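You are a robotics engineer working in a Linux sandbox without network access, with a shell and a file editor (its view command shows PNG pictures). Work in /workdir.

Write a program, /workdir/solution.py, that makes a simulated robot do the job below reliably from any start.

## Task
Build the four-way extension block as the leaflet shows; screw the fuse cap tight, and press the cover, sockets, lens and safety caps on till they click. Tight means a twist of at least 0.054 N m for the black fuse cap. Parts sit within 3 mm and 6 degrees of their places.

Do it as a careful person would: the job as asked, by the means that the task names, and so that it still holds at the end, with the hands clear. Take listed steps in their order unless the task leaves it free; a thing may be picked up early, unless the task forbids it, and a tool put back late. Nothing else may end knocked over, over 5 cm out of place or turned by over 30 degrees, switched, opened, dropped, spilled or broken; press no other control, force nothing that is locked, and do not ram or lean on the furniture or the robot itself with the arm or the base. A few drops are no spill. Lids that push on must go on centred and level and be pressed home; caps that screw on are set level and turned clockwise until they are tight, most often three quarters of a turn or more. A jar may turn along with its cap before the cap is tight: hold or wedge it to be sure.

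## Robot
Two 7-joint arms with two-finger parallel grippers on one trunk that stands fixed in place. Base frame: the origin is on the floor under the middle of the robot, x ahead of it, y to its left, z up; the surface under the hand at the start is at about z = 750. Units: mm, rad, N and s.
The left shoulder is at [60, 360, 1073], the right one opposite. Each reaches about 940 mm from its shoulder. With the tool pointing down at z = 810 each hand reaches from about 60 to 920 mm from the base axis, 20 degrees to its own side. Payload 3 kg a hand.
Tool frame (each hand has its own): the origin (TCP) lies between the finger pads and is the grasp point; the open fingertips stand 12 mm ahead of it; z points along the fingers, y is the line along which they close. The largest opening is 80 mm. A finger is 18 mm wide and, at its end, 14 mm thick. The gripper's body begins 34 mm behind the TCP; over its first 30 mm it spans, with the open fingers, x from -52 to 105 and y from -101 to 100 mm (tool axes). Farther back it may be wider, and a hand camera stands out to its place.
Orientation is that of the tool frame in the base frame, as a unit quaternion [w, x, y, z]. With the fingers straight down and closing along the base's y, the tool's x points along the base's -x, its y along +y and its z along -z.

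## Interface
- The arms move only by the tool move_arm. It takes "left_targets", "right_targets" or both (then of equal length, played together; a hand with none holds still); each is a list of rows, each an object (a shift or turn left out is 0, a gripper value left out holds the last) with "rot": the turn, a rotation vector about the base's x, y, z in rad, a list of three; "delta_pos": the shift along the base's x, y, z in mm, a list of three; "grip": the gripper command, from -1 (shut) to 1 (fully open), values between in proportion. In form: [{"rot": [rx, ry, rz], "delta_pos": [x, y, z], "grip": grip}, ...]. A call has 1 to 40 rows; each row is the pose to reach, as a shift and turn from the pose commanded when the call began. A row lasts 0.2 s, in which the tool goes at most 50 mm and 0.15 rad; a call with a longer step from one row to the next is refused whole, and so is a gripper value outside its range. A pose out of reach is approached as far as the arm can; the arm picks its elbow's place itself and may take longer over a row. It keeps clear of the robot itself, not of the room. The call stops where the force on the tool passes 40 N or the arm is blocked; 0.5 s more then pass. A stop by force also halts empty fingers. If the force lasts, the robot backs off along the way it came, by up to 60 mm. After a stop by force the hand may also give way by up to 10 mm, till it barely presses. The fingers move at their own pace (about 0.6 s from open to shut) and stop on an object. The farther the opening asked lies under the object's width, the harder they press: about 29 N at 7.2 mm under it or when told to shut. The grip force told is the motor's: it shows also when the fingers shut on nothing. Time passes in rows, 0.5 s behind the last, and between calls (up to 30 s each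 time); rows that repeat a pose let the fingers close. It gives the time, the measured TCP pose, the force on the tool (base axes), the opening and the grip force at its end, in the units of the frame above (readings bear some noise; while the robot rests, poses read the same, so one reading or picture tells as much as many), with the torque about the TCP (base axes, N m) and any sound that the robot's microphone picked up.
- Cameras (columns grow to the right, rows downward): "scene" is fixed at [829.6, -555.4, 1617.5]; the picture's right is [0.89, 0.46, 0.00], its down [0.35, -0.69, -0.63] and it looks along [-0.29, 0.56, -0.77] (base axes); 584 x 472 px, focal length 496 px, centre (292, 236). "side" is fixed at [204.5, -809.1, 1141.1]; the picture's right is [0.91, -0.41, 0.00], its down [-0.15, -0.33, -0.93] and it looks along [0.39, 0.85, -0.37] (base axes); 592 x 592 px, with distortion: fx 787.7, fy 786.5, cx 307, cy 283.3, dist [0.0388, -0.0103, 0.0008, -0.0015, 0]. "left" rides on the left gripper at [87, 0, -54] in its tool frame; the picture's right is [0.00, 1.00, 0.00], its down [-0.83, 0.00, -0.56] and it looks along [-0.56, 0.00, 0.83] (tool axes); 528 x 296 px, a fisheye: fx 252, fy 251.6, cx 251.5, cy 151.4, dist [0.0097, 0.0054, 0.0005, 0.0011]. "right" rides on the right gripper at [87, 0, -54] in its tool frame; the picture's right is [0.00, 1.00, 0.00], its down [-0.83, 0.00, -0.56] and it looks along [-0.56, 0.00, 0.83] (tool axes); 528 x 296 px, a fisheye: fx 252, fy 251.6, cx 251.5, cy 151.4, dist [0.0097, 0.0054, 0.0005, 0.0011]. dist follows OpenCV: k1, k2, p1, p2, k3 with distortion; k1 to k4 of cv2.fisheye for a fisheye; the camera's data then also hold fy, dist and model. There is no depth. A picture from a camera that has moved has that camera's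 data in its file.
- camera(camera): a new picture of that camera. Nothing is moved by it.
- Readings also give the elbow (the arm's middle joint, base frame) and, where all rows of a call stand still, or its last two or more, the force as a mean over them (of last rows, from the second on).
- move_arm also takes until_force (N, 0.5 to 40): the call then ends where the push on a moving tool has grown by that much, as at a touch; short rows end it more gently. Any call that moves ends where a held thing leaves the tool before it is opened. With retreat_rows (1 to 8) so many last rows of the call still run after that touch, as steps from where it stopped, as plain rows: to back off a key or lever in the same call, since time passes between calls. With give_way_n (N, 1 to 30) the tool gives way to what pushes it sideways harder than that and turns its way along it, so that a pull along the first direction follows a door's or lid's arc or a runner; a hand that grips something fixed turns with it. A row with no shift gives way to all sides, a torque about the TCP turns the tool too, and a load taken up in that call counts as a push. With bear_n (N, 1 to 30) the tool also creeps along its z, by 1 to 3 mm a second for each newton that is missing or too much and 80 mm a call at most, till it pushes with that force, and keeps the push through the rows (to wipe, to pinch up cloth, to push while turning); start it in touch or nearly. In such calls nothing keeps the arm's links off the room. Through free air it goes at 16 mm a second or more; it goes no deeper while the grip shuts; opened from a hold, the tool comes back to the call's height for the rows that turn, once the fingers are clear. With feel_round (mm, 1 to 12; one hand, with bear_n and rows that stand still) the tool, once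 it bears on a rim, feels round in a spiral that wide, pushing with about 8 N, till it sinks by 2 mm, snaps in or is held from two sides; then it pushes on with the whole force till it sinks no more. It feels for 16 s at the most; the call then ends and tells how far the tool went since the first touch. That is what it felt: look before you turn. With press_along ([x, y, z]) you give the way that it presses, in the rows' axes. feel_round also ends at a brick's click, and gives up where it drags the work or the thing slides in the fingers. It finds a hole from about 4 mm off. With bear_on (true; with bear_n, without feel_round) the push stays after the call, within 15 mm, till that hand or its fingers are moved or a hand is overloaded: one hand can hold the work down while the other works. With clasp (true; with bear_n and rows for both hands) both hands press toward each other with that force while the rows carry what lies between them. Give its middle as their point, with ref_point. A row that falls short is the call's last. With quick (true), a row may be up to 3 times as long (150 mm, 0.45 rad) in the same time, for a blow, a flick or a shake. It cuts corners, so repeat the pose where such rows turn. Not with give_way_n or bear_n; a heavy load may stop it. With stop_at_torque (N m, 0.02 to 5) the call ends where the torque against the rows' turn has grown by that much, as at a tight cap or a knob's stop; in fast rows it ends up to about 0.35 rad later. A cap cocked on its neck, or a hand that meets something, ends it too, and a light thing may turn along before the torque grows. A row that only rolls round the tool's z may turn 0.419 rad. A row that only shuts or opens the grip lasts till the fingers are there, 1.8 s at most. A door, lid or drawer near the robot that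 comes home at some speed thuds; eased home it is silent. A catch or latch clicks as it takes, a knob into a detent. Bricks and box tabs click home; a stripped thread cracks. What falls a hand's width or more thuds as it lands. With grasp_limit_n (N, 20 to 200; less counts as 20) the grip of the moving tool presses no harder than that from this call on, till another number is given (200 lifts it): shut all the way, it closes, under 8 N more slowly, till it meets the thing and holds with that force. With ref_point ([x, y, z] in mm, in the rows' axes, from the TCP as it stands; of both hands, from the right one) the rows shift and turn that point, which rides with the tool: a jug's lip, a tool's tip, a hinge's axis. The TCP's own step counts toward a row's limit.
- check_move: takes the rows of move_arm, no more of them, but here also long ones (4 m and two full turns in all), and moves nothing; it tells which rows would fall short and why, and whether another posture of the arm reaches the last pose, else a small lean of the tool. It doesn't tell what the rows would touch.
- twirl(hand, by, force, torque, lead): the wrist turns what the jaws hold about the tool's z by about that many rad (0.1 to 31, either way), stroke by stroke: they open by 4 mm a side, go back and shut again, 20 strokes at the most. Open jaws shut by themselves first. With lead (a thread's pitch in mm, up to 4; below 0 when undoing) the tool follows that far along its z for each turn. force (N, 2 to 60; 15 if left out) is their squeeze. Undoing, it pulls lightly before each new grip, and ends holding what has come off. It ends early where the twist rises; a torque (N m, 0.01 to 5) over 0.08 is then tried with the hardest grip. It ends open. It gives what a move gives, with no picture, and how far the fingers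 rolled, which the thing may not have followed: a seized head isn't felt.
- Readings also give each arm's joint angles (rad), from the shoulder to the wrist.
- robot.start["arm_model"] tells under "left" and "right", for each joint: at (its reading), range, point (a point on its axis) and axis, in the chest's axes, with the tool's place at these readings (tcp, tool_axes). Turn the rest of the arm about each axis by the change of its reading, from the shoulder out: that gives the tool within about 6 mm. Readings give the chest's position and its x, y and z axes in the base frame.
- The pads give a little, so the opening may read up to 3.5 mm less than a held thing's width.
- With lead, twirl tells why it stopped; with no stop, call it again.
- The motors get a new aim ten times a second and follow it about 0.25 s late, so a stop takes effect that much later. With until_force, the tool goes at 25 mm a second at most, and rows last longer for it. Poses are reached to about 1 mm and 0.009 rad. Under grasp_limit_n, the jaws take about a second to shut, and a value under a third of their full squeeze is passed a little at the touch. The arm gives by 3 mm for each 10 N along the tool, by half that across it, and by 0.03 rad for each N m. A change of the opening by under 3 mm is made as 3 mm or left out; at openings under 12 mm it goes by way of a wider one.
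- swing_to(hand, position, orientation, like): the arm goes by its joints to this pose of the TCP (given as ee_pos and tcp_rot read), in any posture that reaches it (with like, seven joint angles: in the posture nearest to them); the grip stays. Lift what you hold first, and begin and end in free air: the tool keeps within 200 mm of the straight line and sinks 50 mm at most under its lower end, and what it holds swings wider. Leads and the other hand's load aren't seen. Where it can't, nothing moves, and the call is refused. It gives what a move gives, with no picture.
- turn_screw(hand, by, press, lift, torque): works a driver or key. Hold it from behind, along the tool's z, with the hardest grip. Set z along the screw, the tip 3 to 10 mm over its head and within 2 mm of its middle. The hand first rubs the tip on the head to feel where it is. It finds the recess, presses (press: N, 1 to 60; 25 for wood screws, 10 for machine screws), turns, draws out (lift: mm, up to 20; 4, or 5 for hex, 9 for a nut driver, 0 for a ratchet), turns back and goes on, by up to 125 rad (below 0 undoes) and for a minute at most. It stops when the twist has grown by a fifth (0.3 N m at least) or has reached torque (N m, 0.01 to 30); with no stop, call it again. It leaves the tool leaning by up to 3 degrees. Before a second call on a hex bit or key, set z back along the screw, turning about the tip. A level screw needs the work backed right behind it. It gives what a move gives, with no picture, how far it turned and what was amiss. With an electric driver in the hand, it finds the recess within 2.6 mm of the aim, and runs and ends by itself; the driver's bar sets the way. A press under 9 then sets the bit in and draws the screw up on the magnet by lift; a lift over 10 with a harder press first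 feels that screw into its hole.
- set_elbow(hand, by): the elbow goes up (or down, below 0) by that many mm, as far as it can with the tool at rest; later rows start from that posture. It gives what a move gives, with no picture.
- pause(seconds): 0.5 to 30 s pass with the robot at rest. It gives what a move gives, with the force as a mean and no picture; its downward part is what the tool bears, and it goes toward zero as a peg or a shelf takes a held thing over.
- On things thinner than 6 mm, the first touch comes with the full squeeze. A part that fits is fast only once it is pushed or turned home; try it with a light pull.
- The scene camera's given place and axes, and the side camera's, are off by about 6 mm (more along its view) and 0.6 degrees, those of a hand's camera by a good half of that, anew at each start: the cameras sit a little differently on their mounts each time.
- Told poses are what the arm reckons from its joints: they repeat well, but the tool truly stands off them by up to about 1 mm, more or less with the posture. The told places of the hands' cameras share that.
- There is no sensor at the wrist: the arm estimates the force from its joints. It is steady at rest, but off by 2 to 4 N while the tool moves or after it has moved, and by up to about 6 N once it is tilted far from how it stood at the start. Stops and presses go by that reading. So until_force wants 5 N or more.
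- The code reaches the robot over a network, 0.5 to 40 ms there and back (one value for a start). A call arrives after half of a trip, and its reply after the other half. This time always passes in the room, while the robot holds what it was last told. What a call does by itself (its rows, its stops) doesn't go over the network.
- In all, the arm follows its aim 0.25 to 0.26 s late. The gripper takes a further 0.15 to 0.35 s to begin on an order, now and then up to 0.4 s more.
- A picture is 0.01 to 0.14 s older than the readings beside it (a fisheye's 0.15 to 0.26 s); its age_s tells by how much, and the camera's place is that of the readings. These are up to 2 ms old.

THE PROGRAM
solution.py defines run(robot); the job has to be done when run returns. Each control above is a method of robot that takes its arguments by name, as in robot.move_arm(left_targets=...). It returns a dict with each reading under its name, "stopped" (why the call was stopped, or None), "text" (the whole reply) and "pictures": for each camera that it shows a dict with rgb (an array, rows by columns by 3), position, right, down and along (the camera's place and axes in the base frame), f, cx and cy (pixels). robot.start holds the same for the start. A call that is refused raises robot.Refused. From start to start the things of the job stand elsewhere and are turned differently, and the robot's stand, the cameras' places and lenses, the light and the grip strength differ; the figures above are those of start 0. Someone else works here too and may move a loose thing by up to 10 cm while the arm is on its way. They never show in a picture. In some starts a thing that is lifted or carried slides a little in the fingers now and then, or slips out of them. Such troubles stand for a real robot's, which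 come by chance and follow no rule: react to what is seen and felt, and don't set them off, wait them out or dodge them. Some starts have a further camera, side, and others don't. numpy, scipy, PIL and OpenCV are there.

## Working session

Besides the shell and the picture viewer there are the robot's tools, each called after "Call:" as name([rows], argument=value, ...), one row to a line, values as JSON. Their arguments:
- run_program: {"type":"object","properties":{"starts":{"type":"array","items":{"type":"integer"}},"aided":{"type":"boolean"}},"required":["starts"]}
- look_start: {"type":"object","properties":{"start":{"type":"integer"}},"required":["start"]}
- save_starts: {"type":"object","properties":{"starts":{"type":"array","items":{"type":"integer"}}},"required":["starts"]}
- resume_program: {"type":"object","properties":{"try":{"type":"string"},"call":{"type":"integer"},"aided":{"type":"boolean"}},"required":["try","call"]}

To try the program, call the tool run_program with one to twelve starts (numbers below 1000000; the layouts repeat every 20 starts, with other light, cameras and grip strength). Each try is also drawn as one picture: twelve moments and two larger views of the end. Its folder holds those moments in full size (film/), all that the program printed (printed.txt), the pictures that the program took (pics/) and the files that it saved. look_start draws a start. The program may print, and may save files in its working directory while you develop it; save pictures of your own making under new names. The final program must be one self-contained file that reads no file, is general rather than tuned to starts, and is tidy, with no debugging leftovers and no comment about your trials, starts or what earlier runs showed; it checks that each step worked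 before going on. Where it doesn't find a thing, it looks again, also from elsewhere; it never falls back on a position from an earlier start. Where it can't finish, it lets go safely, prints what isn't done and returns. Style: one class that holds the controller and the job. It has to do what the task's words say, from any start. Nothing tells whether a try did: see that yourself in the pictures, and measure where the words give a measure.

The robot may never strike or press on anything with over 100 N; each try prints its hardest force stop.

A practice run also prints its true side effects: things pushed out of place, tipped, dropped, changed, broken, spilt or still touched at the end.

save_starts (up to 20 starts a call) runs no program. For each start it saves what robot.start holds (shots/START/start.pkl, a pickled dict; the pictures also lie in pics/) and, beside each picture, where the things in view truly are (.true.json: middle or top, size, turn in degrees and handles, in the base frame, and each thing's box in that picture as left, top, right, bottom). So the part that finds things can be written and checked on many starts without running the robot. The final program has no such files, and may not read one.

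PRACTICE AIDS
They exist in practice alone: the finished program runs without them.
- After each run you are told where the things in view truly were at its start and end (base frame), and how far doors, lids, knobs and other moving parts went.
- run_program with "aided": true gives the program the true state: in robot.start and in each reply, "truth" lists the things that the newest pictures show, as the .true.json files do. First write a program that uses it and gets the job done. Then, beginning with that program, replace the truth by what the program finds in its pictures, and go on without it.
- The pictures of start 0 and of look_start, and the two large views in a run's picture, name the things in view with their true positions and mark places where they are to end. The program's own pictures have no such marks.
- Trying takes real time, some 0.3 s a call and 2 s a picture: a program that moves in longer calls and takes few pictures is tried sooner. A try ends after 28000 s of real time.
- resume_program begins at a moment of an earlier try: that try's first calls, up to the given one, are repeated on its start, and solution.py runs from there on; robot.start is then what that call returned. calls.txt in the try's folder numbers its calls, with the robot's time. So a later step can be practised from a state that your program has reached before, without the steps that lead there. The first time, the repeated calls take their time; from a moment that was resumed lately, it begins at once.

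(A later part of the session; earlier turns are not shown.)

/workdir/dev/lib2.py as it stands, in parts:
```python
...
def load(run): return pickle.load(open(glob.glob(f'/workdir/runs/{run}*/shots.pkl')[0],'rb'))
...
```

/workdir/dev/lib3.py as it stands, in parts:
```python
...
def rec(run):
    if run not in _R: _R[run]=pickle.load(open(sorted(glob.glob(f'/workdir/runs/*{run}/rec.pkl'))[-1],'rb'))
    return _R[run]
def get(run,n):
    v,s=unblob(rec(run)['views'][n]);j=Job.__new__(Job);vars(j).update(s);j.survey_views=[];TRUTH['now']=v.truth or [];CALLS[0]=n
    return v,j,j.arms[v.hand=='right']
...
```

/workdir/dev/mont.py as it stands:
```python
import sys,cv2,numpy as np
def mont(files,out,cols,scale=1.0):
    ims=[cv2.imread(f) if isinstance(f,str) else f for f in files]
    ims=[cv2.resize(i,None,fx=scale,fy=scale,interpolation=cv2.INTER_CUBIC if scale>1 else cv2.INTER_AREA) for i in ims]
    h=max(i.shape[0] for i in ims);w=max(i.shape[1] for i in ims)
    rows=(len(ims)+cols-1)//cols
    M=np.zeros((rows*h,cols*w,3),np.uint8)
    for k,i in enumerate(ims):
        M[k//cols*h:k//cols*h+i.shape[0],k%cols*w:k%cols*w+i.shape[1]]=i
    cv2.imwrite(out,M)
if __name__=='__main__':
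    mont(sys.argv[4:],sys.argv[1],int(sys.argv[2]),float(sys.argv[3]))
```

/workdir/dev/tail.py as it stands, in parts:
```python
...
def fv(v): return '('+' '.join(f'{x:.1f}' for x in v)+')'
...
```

View /workdir/tmp/m.png

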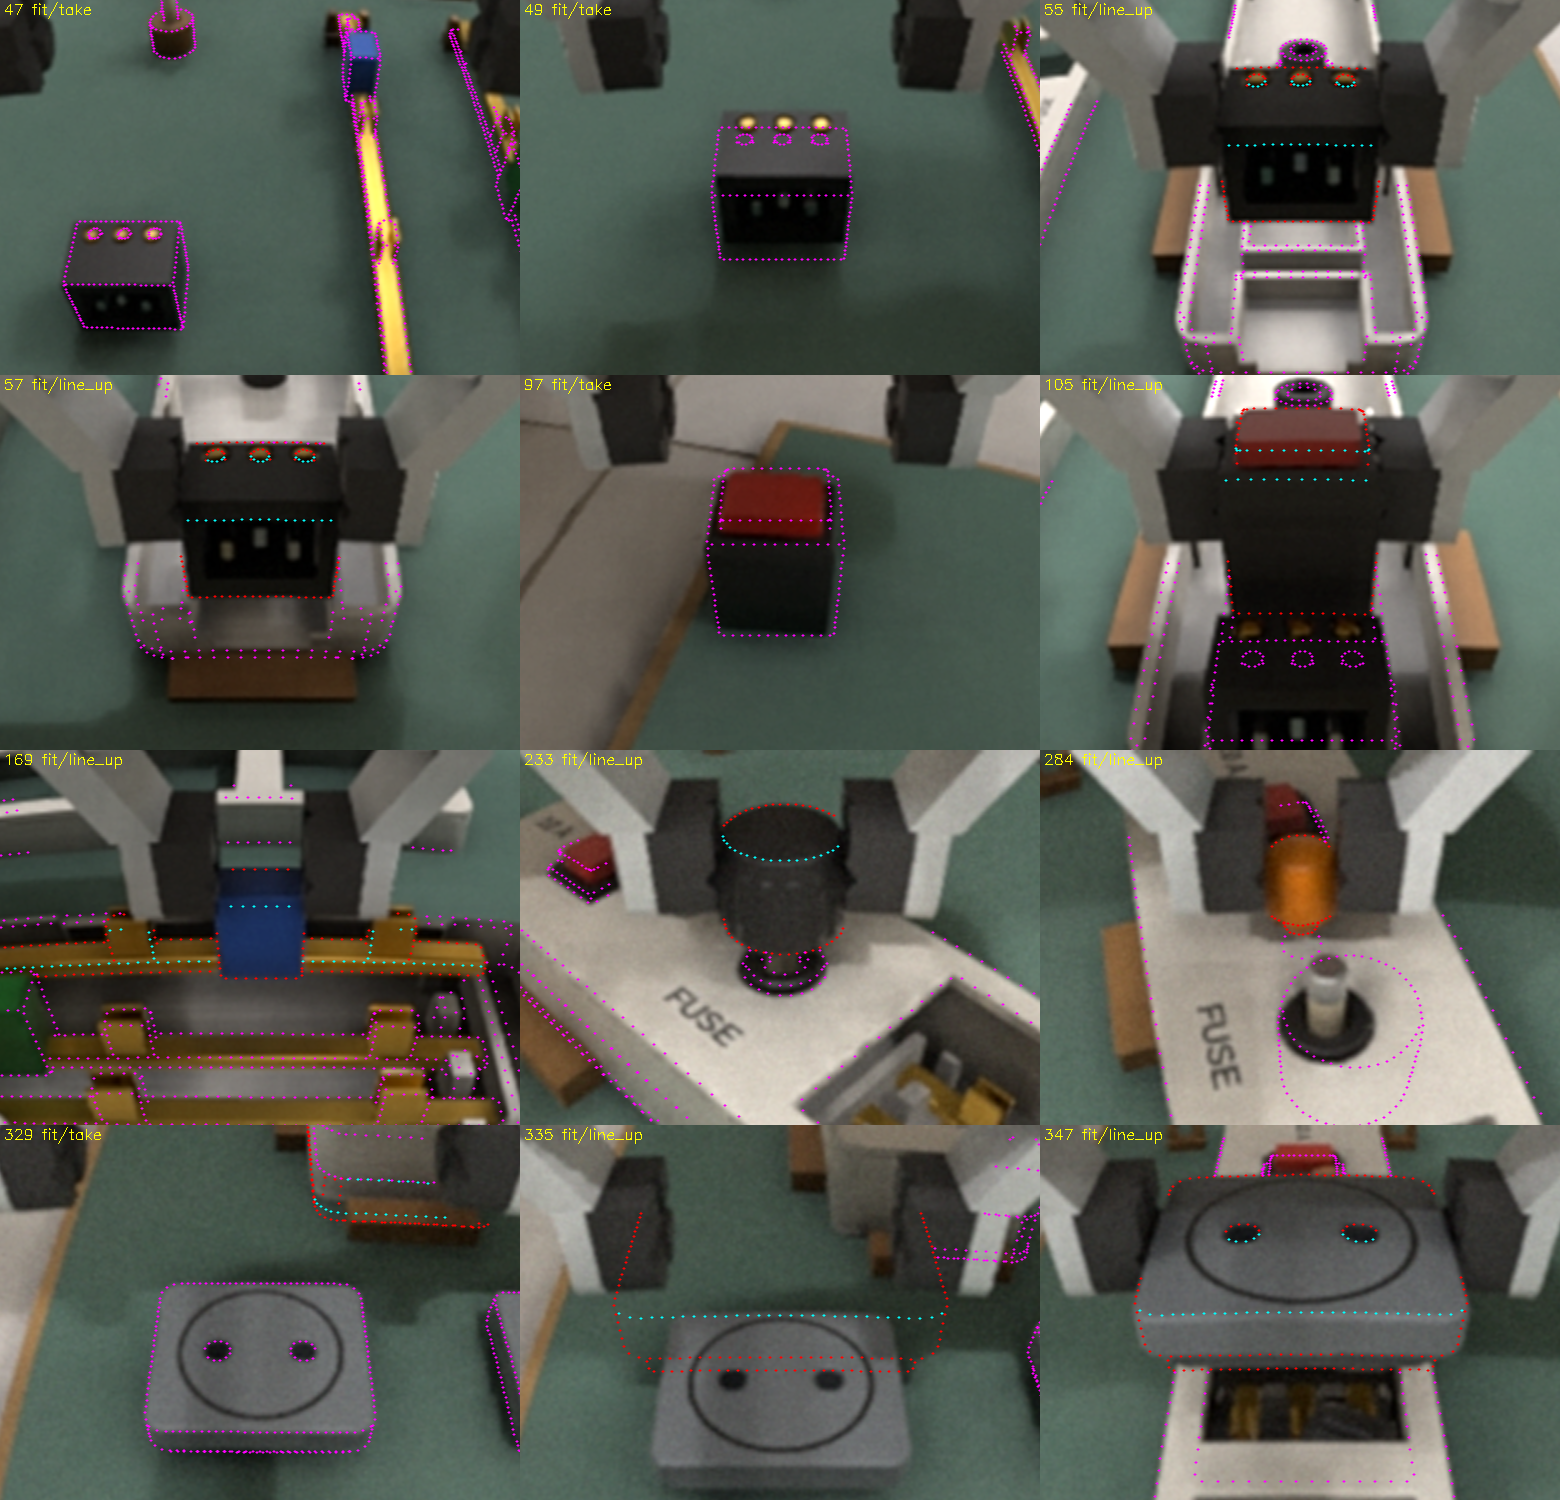

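```bash
cd /workdir/dev && tail -22 ../runs/005_start2/printed.txt | cut -c1-120 | grep -v '^$' | tail -17; cat > t7.py <<'E'
from lib3 import *
R=rec('007_start2');last={}
for n in sorted(R['views']):
    v,j,arm=get('007_start2',n)
    for t in v.truth:
        if any(k in t['name'] for k in('block cover','block base','fuse cap','inlet','blue c','lens')):
            s=(t['centre'],t['yaw'],t['tilt'],t['foot_top_z'])
            if last.get(t['name'],s)!=s: print(n,t['name'][-10:],*s,fv(v.tool[:3,3]))
            last[t['name']]=s
import lib2
S=lib2.load('004');print([s['tag'] for s in S])
E
python3 t7.py
```

```text
 right t 318.2 cmd [ 560.    0. 1000.] pos [558.7, -1.1, 989.1] F [0.3, 1.9, 0.7] T [-0.17, 0.01, 0.02] op 80.0 0.1 None
black mains inlet [581.0, 154.0, 781.0] -96.0 21 [765.0, 797.0]
brown contact rail [566.0, -53.0, 779.0] -90.0 2 [765.0, 793.0]
green contact rail [580.0, -53.0, 775.0] -90.0 0 [765.0, 785.0]
blue contact rail [595.0, -53.0, 775.0] -90.0 0 [765.0, 785.0]
red push switch [581.0, 120.0, 782.0] -90.0 0 [765.0, 799.0]
cartridge fuse [580.0, 64.0, 792.0] -96.0 0 [776.0, 808.0]
white extension block cover [580.0, 0.0, 789.0] -90.0 1 [778.0, 800.0]
black fuse cap [581.0, 64.0, 807.0] 99.0 0 [799.0, 816.0]
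orange pilot lens [579.0, 92.0, 801.0] -90.0 1 [792.0, 810.0]
grey socket insert [580.0, 22.0, 799.0] -90.0 1 [791.0, 807.0]
grey socket insert [437.0, -315.0, 757.0] -107.0 0 [750.0, 764.0]
grey socket insert [580.0, -78.0, 796.0] -90.0 1 [788.0, 804.0]
grey socket insert [580.0, -128.0, 796.0] -90.0 1 [788.0, 804.0]
yellow safety cap [580.0, -78.0, 805.0] -90.0 1 [793.0, 817.0]
yellow safety cap [580.0, -128.0, 805.0] -90.0 1 [793.0, 817.0]
white extension block base [581.0, 0.0, 778.0] -90.0 0 [762.0, 795.0]
55 ains inlet [580.0, 147.0, 819.0] -90.0 0 [808.0, 831.0] (579.9 153.0 834.8)
57 ains inlet [580.0, 152.0, 793.0] -90.0 11 [780.0, 806.0] (580.1 154.5 809.4)
67 ains inlet [580.0, 151.0, 818.0] -90.0 10 [805.0, 831.0] (579.8 153.7 834.3)
69 ains inlet [580.0, 152.0, 794.0] -90.0 11 [780.0, 807.0] (580.1 154.5 810.1)
79 ains inlet [581.0, 151.0, 818.0] -90.0 11 [805.0, 831.0] (580.4 153.8 834.5)
81 ains inlet [580.0, 151.0, 793.0] -90.0 11 [779.0, 806.0] (580.1 154.1 808.8)
93 ains inlet [581.0, 151.0, 778.0] -90.0 12 [765.0, 792.0] (580.8 153.7 828.8)
93 block base [581.0, -1.0, 778.0] -90.0 0 [762.0, 795.0] (580.8 153.7 828.8)
115 ains inlet [581.0, 152.0, 778.0] -90.0 12 [765.0, 792.0] (579.3 118.4 825.5)
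115 block base [580.0, 0.0, 778.0] -90.0 0 [762.0, 795.0] (579.3 118.4 825.5)
137 block base [581.0, 0.0, 778.0] -90.0 0 [762.0, 795.0] (565.6 -3.4 825.1)
157 ains inlet [581.0, 151.0, 778.0] -90.0 12 [765.0, 792.0] (580.5 -53.5 826.0)
167 ntact rail [596.0, -54.0, 813.0] -90.0 0 [803.0, 824.0] (596.3 -104.3 828.8)
169 ntact rail [596.0, -53.0, 785.0] -90.0 1 [774.0, 796.0] (596.6 -102.9 803.7)
183 ains inlet [581.0, 152.0, 778.0] -90.0 12 [765.0, 792.0] (599.1 -101.7 827.7)
183 ntact rail [596.0, -52.0, 775.0] -90.0 0 [765.0, 785.0] (599.1 -101.7 827.7)
183 block base [580.0, 0.0, 778.0] -90.0 0 [762.0, 795.0] (599.1 -101.7 827.7)
193 lock cover [579.0, 0.0, 825.0] -89.0 0 [817.0, 833.0] (579.3 -0.1 832.3)
195 lock cover [580.0, 0.0, 799.0] -90.0 0 [791.0, 807.0] (579.6 -0.5 806.4)
202 ains inlet [580.0, 153.0, 776.0] -90.0 0 [765.0, 788.0] (579.8 -0.3 827.3)
202 ntact rail [596.0, -53.0, 775.0] -90.0 0 [765.0, 785.0] (579.8 -0.3 827.3)
202 lock cover [580.0, 0.0, 786.0] -90.0 0 [778.0, 793.0] (579.8 -0.3 827.3)
231 k fuse cap [579.0, 63.0, 838.0] -60.0 0 [829.0, 846.0] (579.8 64.3 845.6)
233 k fuse cap [579.0, 63.0, 814.0] -60.0 2 [805.0, 823.0] (580.2 64.1 821.6)
243 ains inlet [581.0, 158.0, 779.0] -90.0 0 [768.0, 791.0] (580.6 64.2 845.8)
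243 ntact rail [595.0, -47.0, 776.0] -90.0 0 [765.0, 787.0] (580.6 64.2 845.8)
243 lock cover [580.0, 5.0, 787.0] -90.0 0 [778.0, 796.0] (580.6 64.2 845.8)
243 k fuse cap [580.0, 63.0, 838.0] -59.0 5 [828.0, 848.0] (580.6 64.2 845.8)
243 block base [580.0, 5.0, 780.0] -90.0 0 [762.0, 798.0] (580.6 64.2 845.8)
245 k fuse cap [580.0, 63.0, 818.0] -60.0 4 [808.0, 827.0] (581.1 64.0 825.4)
255 k fuse cap [578.0, 61.0, 839.0] -60.0 4 [830.0, 849.0] (579.0 62.7 847.1)
257 k fuse cap [579.0, 63.0, 818.0] -60.0 5 [808.0, 827.0] (580.6 64.3 825.1)
272 lock cover [581.0, 5.0, 787.0] -90.0 0 [778.0, 796.0] (577.8 61.1 857.8)
272 k fuse cap [590.0, 16.0, 780.0] -114.0 94 [765.0, 796.0] (577.8 61.1 857.8)
272 block base [581.0, 5.0, 780.0] -90.0 0 [762.0, 798.0] (577.8 61.1 857.8)
282 pilot lens [581.0, 88.0, 832.0] -30.0 0 [823.0, 841.0] (580.8 88.4 844.1)
284 pilot lens [581.0, 87.0, 810.0] -30.0 7 [800.0, 819.0] (581.6 88.8 821.6)
294 ains inlet [581.0, 159.0, 779.0] -90.0 0 [768.0, 791.0] (580.6 87.7 845.3)
294 ntact rail [595.0, -46.0, 776.0] -90.0 0 [765.0, 787.0] (580.6 87.7 845.3)
294 lock cover [580.0, 6.0, 787.0] -90.0 0 [778.0, 796.0] (580.6 87.7 845.3)
294 k fuse cap [590.0, 18.0, 780.0] -115.0 94 [765.0, 796.0] (580.6 87.7 845.3)
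294 pilot lens [580.0, 86.0, 833.0] -29.0 8 [823.0, 843.0] (580.6 87.7 845.3)
294 block base [580.0, 7.0, 780.0] -90.0 0 [762.0, 798.0] (580.6 87.7 845.3)
296 pilot lens [581.0, 88.0, 809.0] -29.0 8 [799.0, 818.0] (581.3 90.0 820.5)
306 ains inlet [581.0, 161.0, 779.0] -90.0 0 [768.0, 791.0] (582.6 92.6 842.1)
306 ntact rail [596.0, -45.0, 776.0] -90.0 0 [765.0, 787.0] (582.6 92.6 842.1)
306 lock cover [581.0, 8.0, 787.0] -90.0 0 [778.0, 796.0] (582.6 92.6 842.1)
306 k fuse cap [590.0, 19.0, 780.0] -115.0 94 [765.0, 796.0] (582.6 92.6 842.1)
306 pilot lens [582.0, 90.0, 830.0] -29.0 14 [820.0, 841.0] (582.6 92.6 842.1)
306 block base [581.0, 8.0, 780.0] -90.0 0 [762.0, 798.0] (582.6 92.6 842.1)
308 pilot lens [582.0, 90.0, 807.0] -29.0 14 [796.0, 817.0] (582.7 92.8 818.4)
325 ains inlet [581.0, 159.0, 779.0] -90.0 0 [768.0, 791.0] (586.1 89.3 854.6)
325 ntact rail [595.0, -46.0, 776.0] -90.0 0 [765.0, 787.0] (586.1 89.3 854.6)
325 lock cover [580.0, 6.0, 787.0] -90.0 0 [778.0, 796.0] (586.1 89.3 854.6)
325 k fuse cap [590.0, 17.0, 780.0] -115.0 94 [765.0, 796.0] (586.1 89.3 854.6)
325 pilot lens [588.0, 97.0, 802.0] -3.0 90 [794.0, 809.0] (586.1 89.3 854.6)
325 block base [580.0, 6.0, 780.0] -90.0 0 [762.0, 798.0] (586.1 89.3 854.6)
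359 block base [580.0, 7.0, 780.0] -90.0 0 [762.0, 798.0] (581.5 16.3 842.7)
371 ains inlet [581.0, 160.0, 779.0] -90.0 0 [768.0, 791.0] (582.2 16.1 843.6)
371 ntact rail [596.0, -46.0, 776.0] -90.0 0 [765.0, 787.0] (582.2 16.1 843.6)
371 lock cover [581.0, 7.0, 787.0] -90.0 0 [778.0, 796.0] (582.2 16.1 843.6)
371 k fuse cap [590.0, 18.0, 780.0] -115.0 94 [765.0, 796.0] (582.2 16.1 843.6)
371 pilot lens [590.0, 97.0, 802.0] -2.0 90 [793.0, 810.0] (582.2 16.1 843.6)
371 block base [581.0, 7.0, 780.0] -90.0 0 [762.0, 798.0] (582.2 16.1 843.6)
424 ntact rail [595.0, -45.0, 776.0] -90.0 0 [765.0, 787.0] (581.4 -33.3 841.3)
424 lock cover [580.0, 8.0, 787.0] -90.0 0 [778.0, 796.0] (581.4 -33.3 841.3)
424 k fuse cap [590.0, 19.0, 780.0] -115.0 94 [765.0, 796.0] (581.4 -33.3 841.3)
424 pilot lens [590.0, 98.0, 802.0] -2.0 90 [793.0, 810.0] (581.4 -33.3 841.3)
424 block base [580.0, 8.0, 780.0] -90.0 0 [762.0, 798.0] (581.4 -33.3 841.3)
443 ains inlet [581.0, 161.0, 779.0] -90.0 0 [768.0, 791.0] (580.0 -31.7 855.1)
443 ntact rail [596.0, -45.0, 776.0] -90.0 0 [765.0, 787.0] (580.0 -31.7 855.1)
443 lock cover [581.0, 8.0, 787.0] -90.0 0 [778.0, 796.0] (580.0 -31.7 855.1)
443 k fuse cap [590.0, 19.0, 780.0] -116.0 94 [765.0, 796.0] (580.0 -31.7 855.1)
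443 pilot lens [590.0, 98.0, 802.0] -2.0 90 [793.0, 811.0] (580.0 -31.7 855.1)
443 block base [581.0, 8.0, 780.0] -90.0 0 [762.0, 798.0] (580.0 -31.7 855.1)
465 pilot lens [591.0, 98.0, 802.0] -2.0 90 [793.0, 811.0] (582.0 -82.3 841.0)
496 pilot lens [592.0, 98.0, 802.0] -2.0 90 [793.0, 811.0] (580.3 -81.1 854.6)
['leaf00', 'leaf01', 'leaf10', 'leaf11', 'leaf20', 'leaf21', 'leaf02', 'leaf03', 'leaf12', 'leaf13', 'leaf22', 'leaf23', 'base_top190', 'base_top130', 'base_top50', 'base_top-30', 'base_top-90', 'base_obl-90', 'base_obl-30', 'base_obl50', 'base_obl130', 'base_obl190', 'cover_top170', 'cover_top50', 'cover_top-70', 'fcap_top', 'fcap_obl', 'lens_top', 'lens_obl', 'sock_top', 'sock_obl', 'cap_top', 'cap_obl', 'cap2_top', 'cap2_obl', 'sock2_top', 'sock2_obl', 'brown_top', 'brown_obl', 'green_top', 'green_obl', 'blue_top', 'blue_obl', 'switch_top', 'switch_obl', 'fuse_top', 'fuse_obl', 'inlet_top', 'inlet_obl', 'inlet_o2', 'switch_o2', 'base_e1', 'base_e2', 'base_e3']
```

```bash
cd /workdir/dev && cat > t2.py <<'E'
from lib2 import *
S={s['tag']:s['pic']['rgb'][::-1,::-1,::-1].copy() for s in load('004')+load('005')}
ims=[cv2.resize(S[t],None,fx=1.5,fy=1.5,interpolation=cv2.INTER_CUBIC) for t in ('leaf11','leaf21')]
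ims+=[np.hstack([cv2.resize(S[t][y:y+148,200:332],None,fx=3,fy=3,interpolation=cv2.INTER_CUBIC) for t,y in p]) for p in ((('fcap_obl',70),('fcap_held',0)),(('fcap_done',30),('lens_held',0)))]
ims[2:]=[np.clip(i*1.7,0,255).astype(np.uint8) for i in ims[2:]]
mont(ims,'../tmp/m.png',2)
E
python3 t2.py
```

```text
(no output)
```

View /workdir/tmp/m.png

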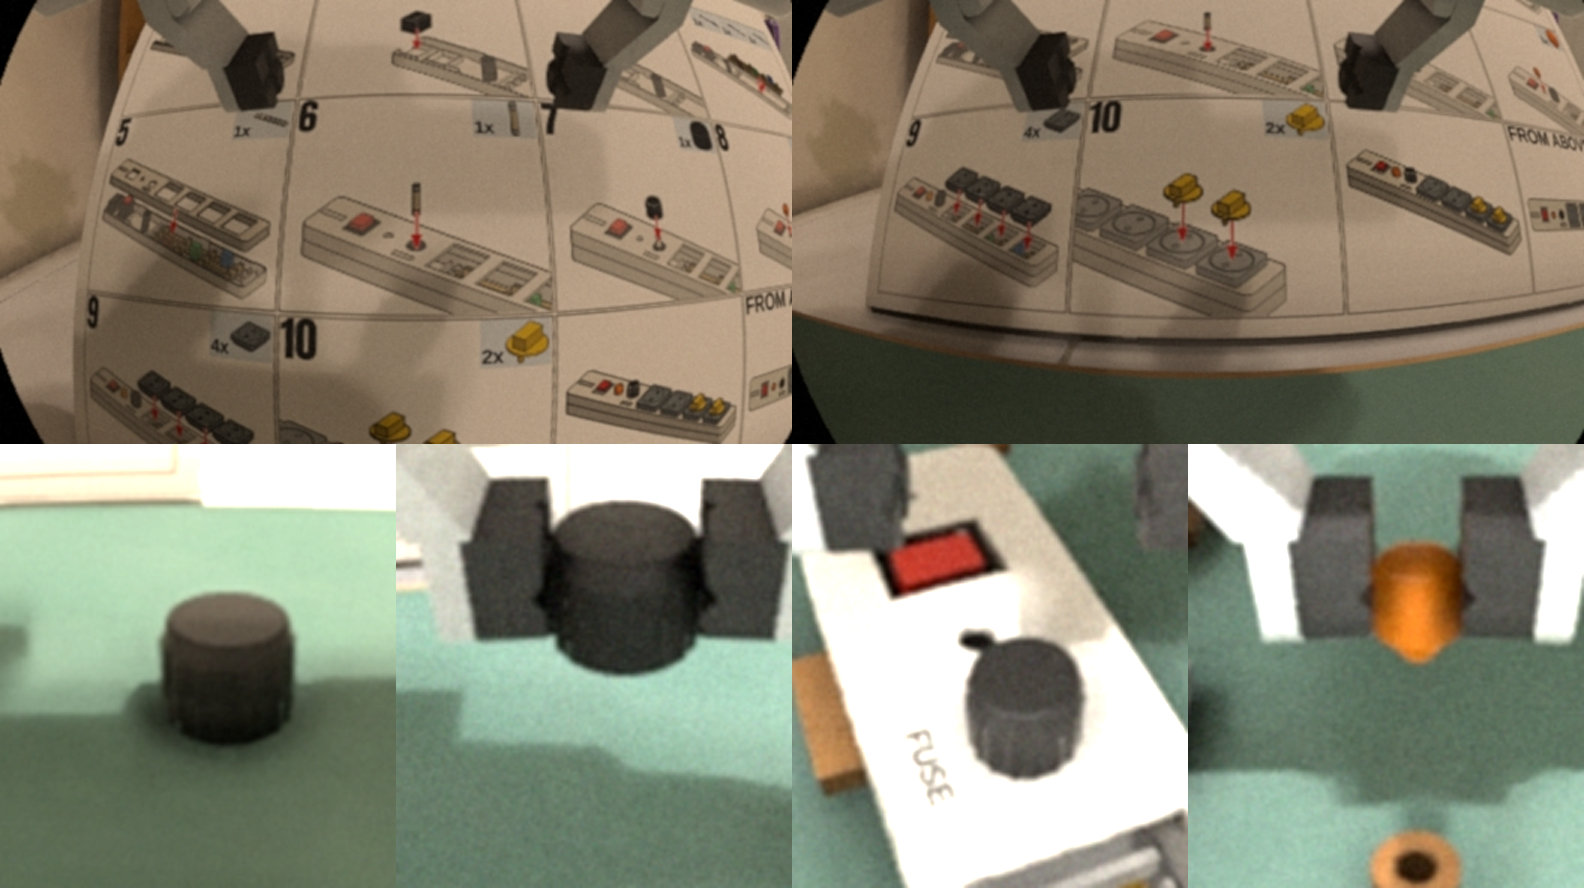

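```bash
cd /workdir && ls . src dev runs && cat src/a_geom.py src/b_kit.py
```

```text
.:
dev
pics
runs
shots
solution.py
src
start0
tmp

dev:
build.sh
cam.py
cols.pkl
e1.py
e2.py
e3.py
exp_head.py
exp_mech.py
g.pkl
geo.py
geofit.py
lib.py
lib2.py
lib3.py
mont.py
mounts.pkl
parts0.py
sh.py
summ.py
t1.py
t2.py
t3.py
t4.py
t5.py
t6.py
t7.py
tail.py

runs:
002_start0
003_start0
004_start0
005_start2
006_start20
006_start23
006_start24
006_start25
006_start28
006_start31
007_start2

src:
a_geom.py
b_kit.py
c_vision.py
d_job.py
"""Builds the four-way extension block in the order of its leaflet.

Every part is a small set of convex solids.  The hand cameras find a part by its colour and
measure its pose by fitting the solids' edges to the picture: on the table, in the fingers and
once more in its place.  Poses are 4 x 4 matrices; units are mm, rad, N and s.
"""
import itertools
from types import SimpleNamespace as Record

import cv2
import numpy as np
from scipy.spatial import ConvexHull
from scipy.spatial.transform import Rotation

DEG = np.pi / 180


# ---------------------------------------------------------------------------------- poses

def shift(x=0.0, y=0.0, z=0.0):
    pose = np.eye(4)
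    pose[:3, 3] = x, y, z
    return pose


def spin(x=0.0, y=0.0, z=0.0):
    pose = np.eye(4)
    pose[:3, :3] = cv2.Rodrigues(np.array([x, y, z], float))[0]
    return pose


def inverse(pose):
    return np.linalg.inv(pose)


def carry(pose, points):
    return np.asarray(points, float) @ pose[:3, :3].T + pose[:3, 3]


def nudge(pose, step):
    """The pose shifted by step[:3] and turned by step[3:] about its origin, in the outer axes."""
    moved = spin(*step[3:]) @ pose
    moved[:3, 3] = pose[:3, 3] + step[:3]
    return moved


def step_between(start, end):
    """The step for which nudge(start, step) is end."""
    turn = Rotation.from_matrix(end[:3, :3] @ start[:3, :3].T).as_rotvec()
    return np.r_[end[:3, 3] - start[:3, 3], turn]


def raised(pose, by):
    return shift(z=by) @ pose


def straight(start, end, stride=40.0):
    """Poses from start (left out) to end, in steps that a row can make."""
    step = step_between(start, end)
    count = int(max(length(step[:3]) / stride, length(step[3:]) / 0.14)) + 1
    return [nudge(start, step * (n + 1) / count) for n in range(count)]


def wrapped(angle, around=0.0):
    return (angle - around + np.pi) % (2 * np.pi) - np.pi + around


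def length(vectors):
    return np.linalg.norm(vectors, axis=-1)


def unit(vectors):
    return vectors / np.maximum(length(vectors), 1e-9)[..., None]


def dot(first, second):
    return (first * second).sum(-1)


# --------------------------------------------------------------------------------- shapes

def solid(colour, size, levels, at=(0, 0), radius=0.0):
    """A convex solid over a rounded rectangle; a level is a height or a (height, inset) pair."""
    count = 1 if radius == 0 else 7 if radius > 4.5 else 4
    corners = []
    for level in levels:
        z, inset = level if isinstance(level, tuple) else (level, 0.0)
        bend = max(radius - inset, 0.0)
        for quarter, signs in enumerate(((1, 1), (-1, 1), (-1, -1), (1, -1))):
            middle = np.add(at, np.multiply(signs, np.divide(size, 2) - inset - bend))
            for angle in (quarter + np.linspace(0, 1, count)) * np.pi / 2:
                corners.append([*(middle + bend * np.array([np.cos(angle), np.sin(angle)])), z])
    return Record(colour=colour, hull=ConvexHull(np.array(corners)))


def disc(colour, diameter, levels, at=(0, 0)):
    return solid(colour, (diameter, diameter), levels, at, diameter / 2)


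def inlay(z):
    """The levels of a marking or hole in a face at height z."""
    return z - 1.0, z + 0.02


def shape(*solids, pitch=2.0):
    """Solids with sample points on their edges and faces."""
    edges, faces, planes = [], [], []
    for item in solids:
        hull, colour = item.hull, COLOUR_NAMES.index(item.colour)
        triangles, normals = hull.points[hull.simplices], hull.equations[:, :3]
        planes.append(np.unique(hull.equations.round(5) + 0.0, axis=0))
        for a, k in itertools.product(range(len(triangles)), range(3)):
            b = hull.neighbors[a, k]
            if b < a or normals[a] @ normals[b] > 0.9999:
                continue
            start, end = np.delete(triangles[a], k, axis=0)
            along, span = unit(end - start), length(end - start)
            inward = [np.cross(along, np.cross(triangles[f].mean(0) - start, along)) for f in (a, b)]
            count = max(1, round(span / pitch))
            edges += [np.r_[start + (end - start) * (i + 0.5) / count, along, normals[a], normals[b],
                            unit(inward[0]), unit(inward[1]), span / count / pitch, colour]
                      for i in range(count)]
        sides = triangles[:, 1:] - triangles[:, :1]
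        area = np.cumsum(length(np.cross(sides[:, 0], sides[:, 1])) / 2)
        index = np.arange(max(4, int(area[-1] / (2 * pitch) ** 2))) + 0.5
        which = np.searchsorted(area, index / len(index) * area[-1])
        mix = index[:, None] * [0.7549, 0.5698] % 1
        mix = np.where(mix.sum(1, keepdims=True) > 1, 1 - mix, mix)
        points = triangles[which, 0] + (mix[:, :, None] * sides[which]).sum(1)
        faces.append(np.c_[points, normals[which], np.full(len(index), colour)])
    edges, faces = np.array(edges), np.vstack(faces)
    body = Record(points=edges[:, :3], tangents=edges[:, 3:6], normals=edges[:, 6:12].reshape(-1, 2, 3),
                  inward=edges[:, 12:18].reshape(-1, 2, 3), weights=edges[:, 18],
                  colours=edges[:, 19].astype(int), planes=np.vstack(planes),
                  starts=np.cumsum([0] + [len(p) for p in planes[:-1]]),
                  corners=np.vstack([s.hull.points[s.hull.vertices] for s in solids]))
    body.low, body.high = body.corners.min(0), body.corners.max(0)
    body.faces = faces[gap_to(body, faces[:, :3] + 0.01 * faces[:, 3:6]) > 0]
    return body


def gap_to(body, points):
    """How far points (in the body's frame) lie outside the body, at least; below 0 inside it."""
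    heights = points @ body.planes[:, :3].T + body.planes[:, 3]
    return np.maximum.reduceat(heights, body.starts, axis=1).min(1)


def collide(first, second):
    """Whether two bodies, each given as (body, pose), cut into each other."""
    for (body, pose), (other, other_pose) in ((first, second), (second, first)):
        points = carry(inverse(pose) @ other_pose, other.points)
        points = points[((points > body.low) & (points < body.high)).all(1)]
        if len(points) and gap_to(body, points).min() < 0:
            return True
    return False


def hidden(body, pose, points):
    """Which points the body hides from an eye at the origin."""
    back = inverse(pose)
    near = carry(back, points - 0.35 * unit(points))
    height = near @ body.planes[:, :3].T + body.planes[:, 3] + 0.03
    rate = (back[:3, 3] - near) @ body.planes[:, :3].T
    rate[np.abs(rate) < 1e-9] = 1e-9
    crossing = -height / rate
    enter = np.maximum.reduceat(np.where(rate < 0, crossing, 0), body.starts, axis=1)
    leave = np.minimum.reduceat(np.where(rate > 0, crossing, 1), body.starts, axis=1)
    return (np.maximum(enter, 0) < np.minimum(leave, 1)).any(1)


# ------------------------------------------------------------------------------------ kit
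# A part's frame has its origin under its middle, z up and y along the block, toward the inlet.

# A colour runs between two hues (log red/green, log blue/green), with some slack and a range of brightness.
COLOURS = {"white": ((-0.01, -0.04), (0.03, -0.08), 0.07, (40, 400)),
           "grey": ((-0.05, 0.01), (-0.03, 0.05), 0.05, (25, 145)),
           "black": ((-0.13, -0.08), (0.08, -0.07), 0.12, (0, 52)),
           "hole": ((-0.05, 0.02), (0.02, -0.05), 0.15, (0, 50)),
           "red": ((0.6, -0.09), (1.35, -0.36), 0.2, (12, 140)),
           "orange": ((0.46, -0.7), (0.57, -1.5), 0.09, (25, 170)),
           "yellow": ((0.14, -0.7), (0.22, -1.6), 0.07, (25, 220)),
           "wood": ((0.2, -0.3), (0.28, -0.43), 0.08, (12, 110)),
           "brass": ((0.13, -0.55), (0.27, -0.95), 0.15, (15, 250)),
           "brown": ((0.33, -0.31), (0.43, -0.42), 0.08, (10, 90)),
           "green": ((-0.45, -0.42), (-1.03, -0.78), 0.18, (12, 140)),
           "blue": ((-0.3, 0.35), (-0.68, 0.64), 0.18, (15, 160)),
           "steel": ((-0.08, -0.08), (0.03, -0.03), 0.08, (35, 240)),
           "sand": ((0.04, -0.15), (0.12, -0.22), 0.07, (35, 160)),
           "mat": ((-0.23, -0.08), (-0.19, -0.08), 0.045, (35, 140)),
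           "window": None}
MAT_RGB = (70, 90, 82)
COLOUR_NAMES = list(COLOURS)
WINDOWS = (22, -28, -78, -128)
TABLE_Z = 750
BOARD_THICKNESS = 12
DOWN = np.diag([-1.0, 1.0, -1.0, 1.0])
MOUNT = shift(86.5, 0, -53.5) @ spin(y=-np.arctan2(87, 128)) @ spin(z=np.pi / 2)


def base_shape():
    solids = [solid("white", (58, 330), (0, 3), radius=7.5), solid("white", (44, 2.5), (0, 15.8), (0, -163.75)),
              solid("white", (32.1, 26.1), (2, 11.8), (0, 120)), solid("window", (28.5, 22.5), inlay(11.8), (0, 120)),
              solid("white", (33.8, 2), (2, 11.6), (0, 141.4)),
              disc("black", 14.3, (2, 32.7), (0, 64)), disc("hole", 8.6, inlay(32.7), (0, 64))]
    for side in (1, -1):
        solids += [solid("white", (2.5, 316), (0, 15.8), (side * 27.75, 0)),
                   solid("white", (7.4, 2.5), (0, 15.8), (side * 18.3, 163.75)),
                   solid("white", (2.2, 21), (2, 11.6), (side * 15.8, 152)),
                   solid("white", (44, 3), (2, 10.8), (0, side * 97.15 - 53))]
        solids += [solid("white", (5.4, 4), (2, 11.3), (x, side * 88.25 - 53)) for x in (7.5, -7.5)]
    return shape(*solids, pitch=3)


def cover_shape():
    return shape(solid("white", (58, 330), (0, 15), radius=7.5), solid("window", (27.2, 21.1), inlay(15), (0, 120)),
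                 disc("window", 7.6, inlay(15), (0, 92)), disc("window", 15.7, inlay(15), (0, 64)),
                 *[solid("window", (43, 37), inlay(15), (0, y)) for y in WINDOWS], pitch=3)


def mark(colour, point, size, hole=False):
    """What gives a part away in a picture: a blob of a colour, or a hole in that colour."""
    return Record(colour=colour, point=np.array(point, float), size=size, hole=hole)


def grips(across, width, floor, at=(0, 0), cost=0.0, sideways=()):
    """Ways to pinch a part across its x or y with the fingertips no lower than floor: the tool's
    pose in the part's frame at several tilts and, to free the part only, shifted sideways."""
    return [Record(frame=shift(*at, floor) @ spin(z=(across == "x") * np.pi / 2 + flip)
                   @ shift(side, 0, 12 * np.cos(tilt) + 9.5 * abs(np.sin(tilt))) @ spin(y=tilt) @ DOWN,
                   width=width, central=side == 0, cost=cost + abs(side) / 10 + (tilt / 0.35) ** 2 * (1 + (tilt < 0)))
            for flip in (0, np.pi) for side in (0, *sideways) for tilt in np.arange(-21, 43, 7) * DEG]


def stance(body, sign, rest=np.eye(4)):
    """A way in which a loose part shows: its shape, its mark and its pose over the ground."""
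    return Record(body=body, mark=sign, rest=rest)


def part(name, body, sign, pinches, turns, travel, perch=None, clicks=False, housed=()):
    """A kind of part.  It looks the same at so many turns about z, sinks by travel into its place,
    and may wait in a holder: perch above the mat, or in the stances housed."""
    stances = [*housed, *[stance(body, sign, shift(z=z)) for z in (perch, 0) if z is not None]]
    return Record(name=name, body=body, turns=turns, travel=travel, clicks=clicks, stances=stances,
                  grips=sorted(pinches, key=lambda grip: grip.cost))


def rail(colour, y):
    body = shape(solid(colour, (9.8, 15.7), (0, 19.5), (0, y)), solid("brass", (6, 190), (0, 3)),
                 *[solid("brass", (4.1, 8.2), (2, 11.5), (0, clip)) for clip in (-75, -25, 25, 75)])
    return part(colour + " rail", body, mark(colour, (0, y, 14), 14), grips("y", 16, 12.5, (0, y)),
                turns=1 if y else 2, travel=9, perch=6)


ROUND = 24
FUSE_SOLIDS = disc("steel", 6.2, (0, 6.5)), disc("sand", 5.7, (6.5, 25.5)), disc("steel", 6.2, (25.5, 32))
BASE = part("base", base_shape(), mark("black", (0, 64, 22), 17), [], turns=1, travel=0)
INLET = part("inlet", shape(solid("black", (28, 20), (0, 22)),
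                            *[disc("brass", 3.4, (21, 23.2), (x, -5)) for x in (-8, 0, 8)], pitch=1.5),
             mark("black", (0, 0, 12), 26), grips("x", 28, 14.3) + grips("y", 20, 11, cost=0.5), turns=1, travel=13)
SWITCH = part("switch", shape(solid("black", (26, 20), (0, 30)), solid("red", (21, 15.3), (28, 34), radius=1)),
              mark("red", (0, 0, 33), 18), grips("x", 26, 16) + grips("y", 20, 24, cost=1.5), turns=2, travel=9)
BROWN, GREEN, BLUE = rail("brown", 50), rail("green", 0), rail("blue", -50)
COVER = part("cover", cover_shape(), mark("white", (0, 64, 15), 16, hole=True),
             grips("x", 58, 3) + grips("y", 13, 9, (0, -3), cost=1), turns=1, travel=9, clicks=True)
FUSE = part("fuse", shape(*FUSE_SOLIDS, pitch=1), mark("sand", (0, 0, 20), 8), grips("y", 6, 22), ROUND, travel=19,
            housed=[stance(shape(*FUSE_SOLIDS, disc("wood", 17, (0, 13)), pitch=1.5), mark("wood", (0, 0, 8), 17))])
FUSE_CAP = part("fuse cap", shape(disc("black", 21, (0, 14, (17, 0.8))), pitch=1.5), mark("black", (0, 0, 9), 21),
                grips("y", 21, 5), ROUND, travel=6)
LENS = part("lens", shape(disc("orange", 6.4, (0, 6)), disc("orange", 13, (6, 13.6, (16, 1.3), (17.6, 3.3))), pitch=1),
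            mark("orange", (0, 0, 13), 13), grips("x", 13, 7.5), ROUND, travel=6, perch=6, clicks=True)
SOCKET = part("socket", shape(solid("grey", (41.6, 35.6), (0, 6)), solid("grey", (48, 42), (6, 14), radius=4),
                              *[disc("hole", 5.8, inlay(14), (x, 0)) for x in (-9.5, 9.5)], pitch=1.5),
              mark("grey", (9.5, 0, 14), 6, hole=True),
              grips("x", 48, 7.5, sideways=(-13, -7, 7, 13)) + grips("y", 42, 7.5, sideways=(-16, -8, 8, 16)),
              turns=2, travel=6, clicks=True)
SAFETY_CAP = part("safety cap", shape(disc("yellow", 33, (10, 13)), solid("yellow", (24, 11), (12, 23), radius=1),
                                      *[disc("yellow", 4.6, (0, 10), (x, 0)) for x in (-9.5, 9.5)], pitch=1.5),
                  mark("yellow", (0, 0, 15), 30), grips("y", 11.5, 15), turns=2, travel=10, perch=3, clicks=True)

LEAFLET = [(INLET, shift(0, 153, 3)), (SWITCH, shift(0, 120, 3)),
           (BROWN, shift(-15, -53, 3)), (GREEN, shift(0, -53, 3)), (BLUE, shift(15, -53, 3)),
           (COVER, shift(0, 0, 16)), (FUSE, shift(0, 64, 14)), (FUSE_CAP, shift(0, 64, 31)), (LENS, shift(0, 92, 25)),
           *[(SOCKET, shift(0, y, 25)) for y in WINDOWS], *[(SAFETY_CAP, shift(0, y, 29)) for y in WINDOWS[2:]]]

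FINGER = shape(solid("black", (20, 16), (-9, 11), (0, 7)), solid("white", (23, 24), (-45, -7), (0, 16)), pitch=5)
FINGER_ROOM = shape(solid("black", (20, 18), (-9, 12), (0, 9.5)), solid("white", (24, 30), (-45, -9), (0, 17)))
OPEN_PADS = shape(*[solid("black", (18.95, 8.86), (-5.2, 8.9), (0, y)) for y in (-44.43, 44.43)], pitch=1)
OPEN_PADS.weights *= np.abs(OPEN_PADS.points[:, 1]) > 42
PALM = shape(solid("white", (72, 210), (-110, -29)), solid("black", (30, 50), (-100, -44), (-42, 0)),
             solid("black", (56, 42), (-105, -41), (97, 0)), disc("white", 110, (-260, -105)), pitch=5)
BOARD = shape(solid("mat", (335, 900), (-BOARD_THICKNESS, 0), (57.5, 0)), solid("wood", (82, 354), (0, 6)), pitch=6)
# Out of bounds for the hand: the table, and the room beside and behind the board.
SURROUNDINGS = shape(solid("white", (1200, 1400), (-100, -BOARD_THICKNESS)),
                     solid("white", (500, 800), (-BOARD_THICKNESS, (250, 150)), (495, 0)),
                     *[solid("white", (1200, 200), (-BOARD_THICKNESS, 500), (0, y)) for y in (-660, 660)], pitch=40)


def hand_bodies(tool, width):
    """The room that the hand needs to close on a width, or to let go of it, as (body, pose)."""
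    return [(PALM, tool), *[(FINGER_ROOM, tool @ spin(z=turn) @ shift(y=width / 2)) for turn in (0, np.pi)]]
```

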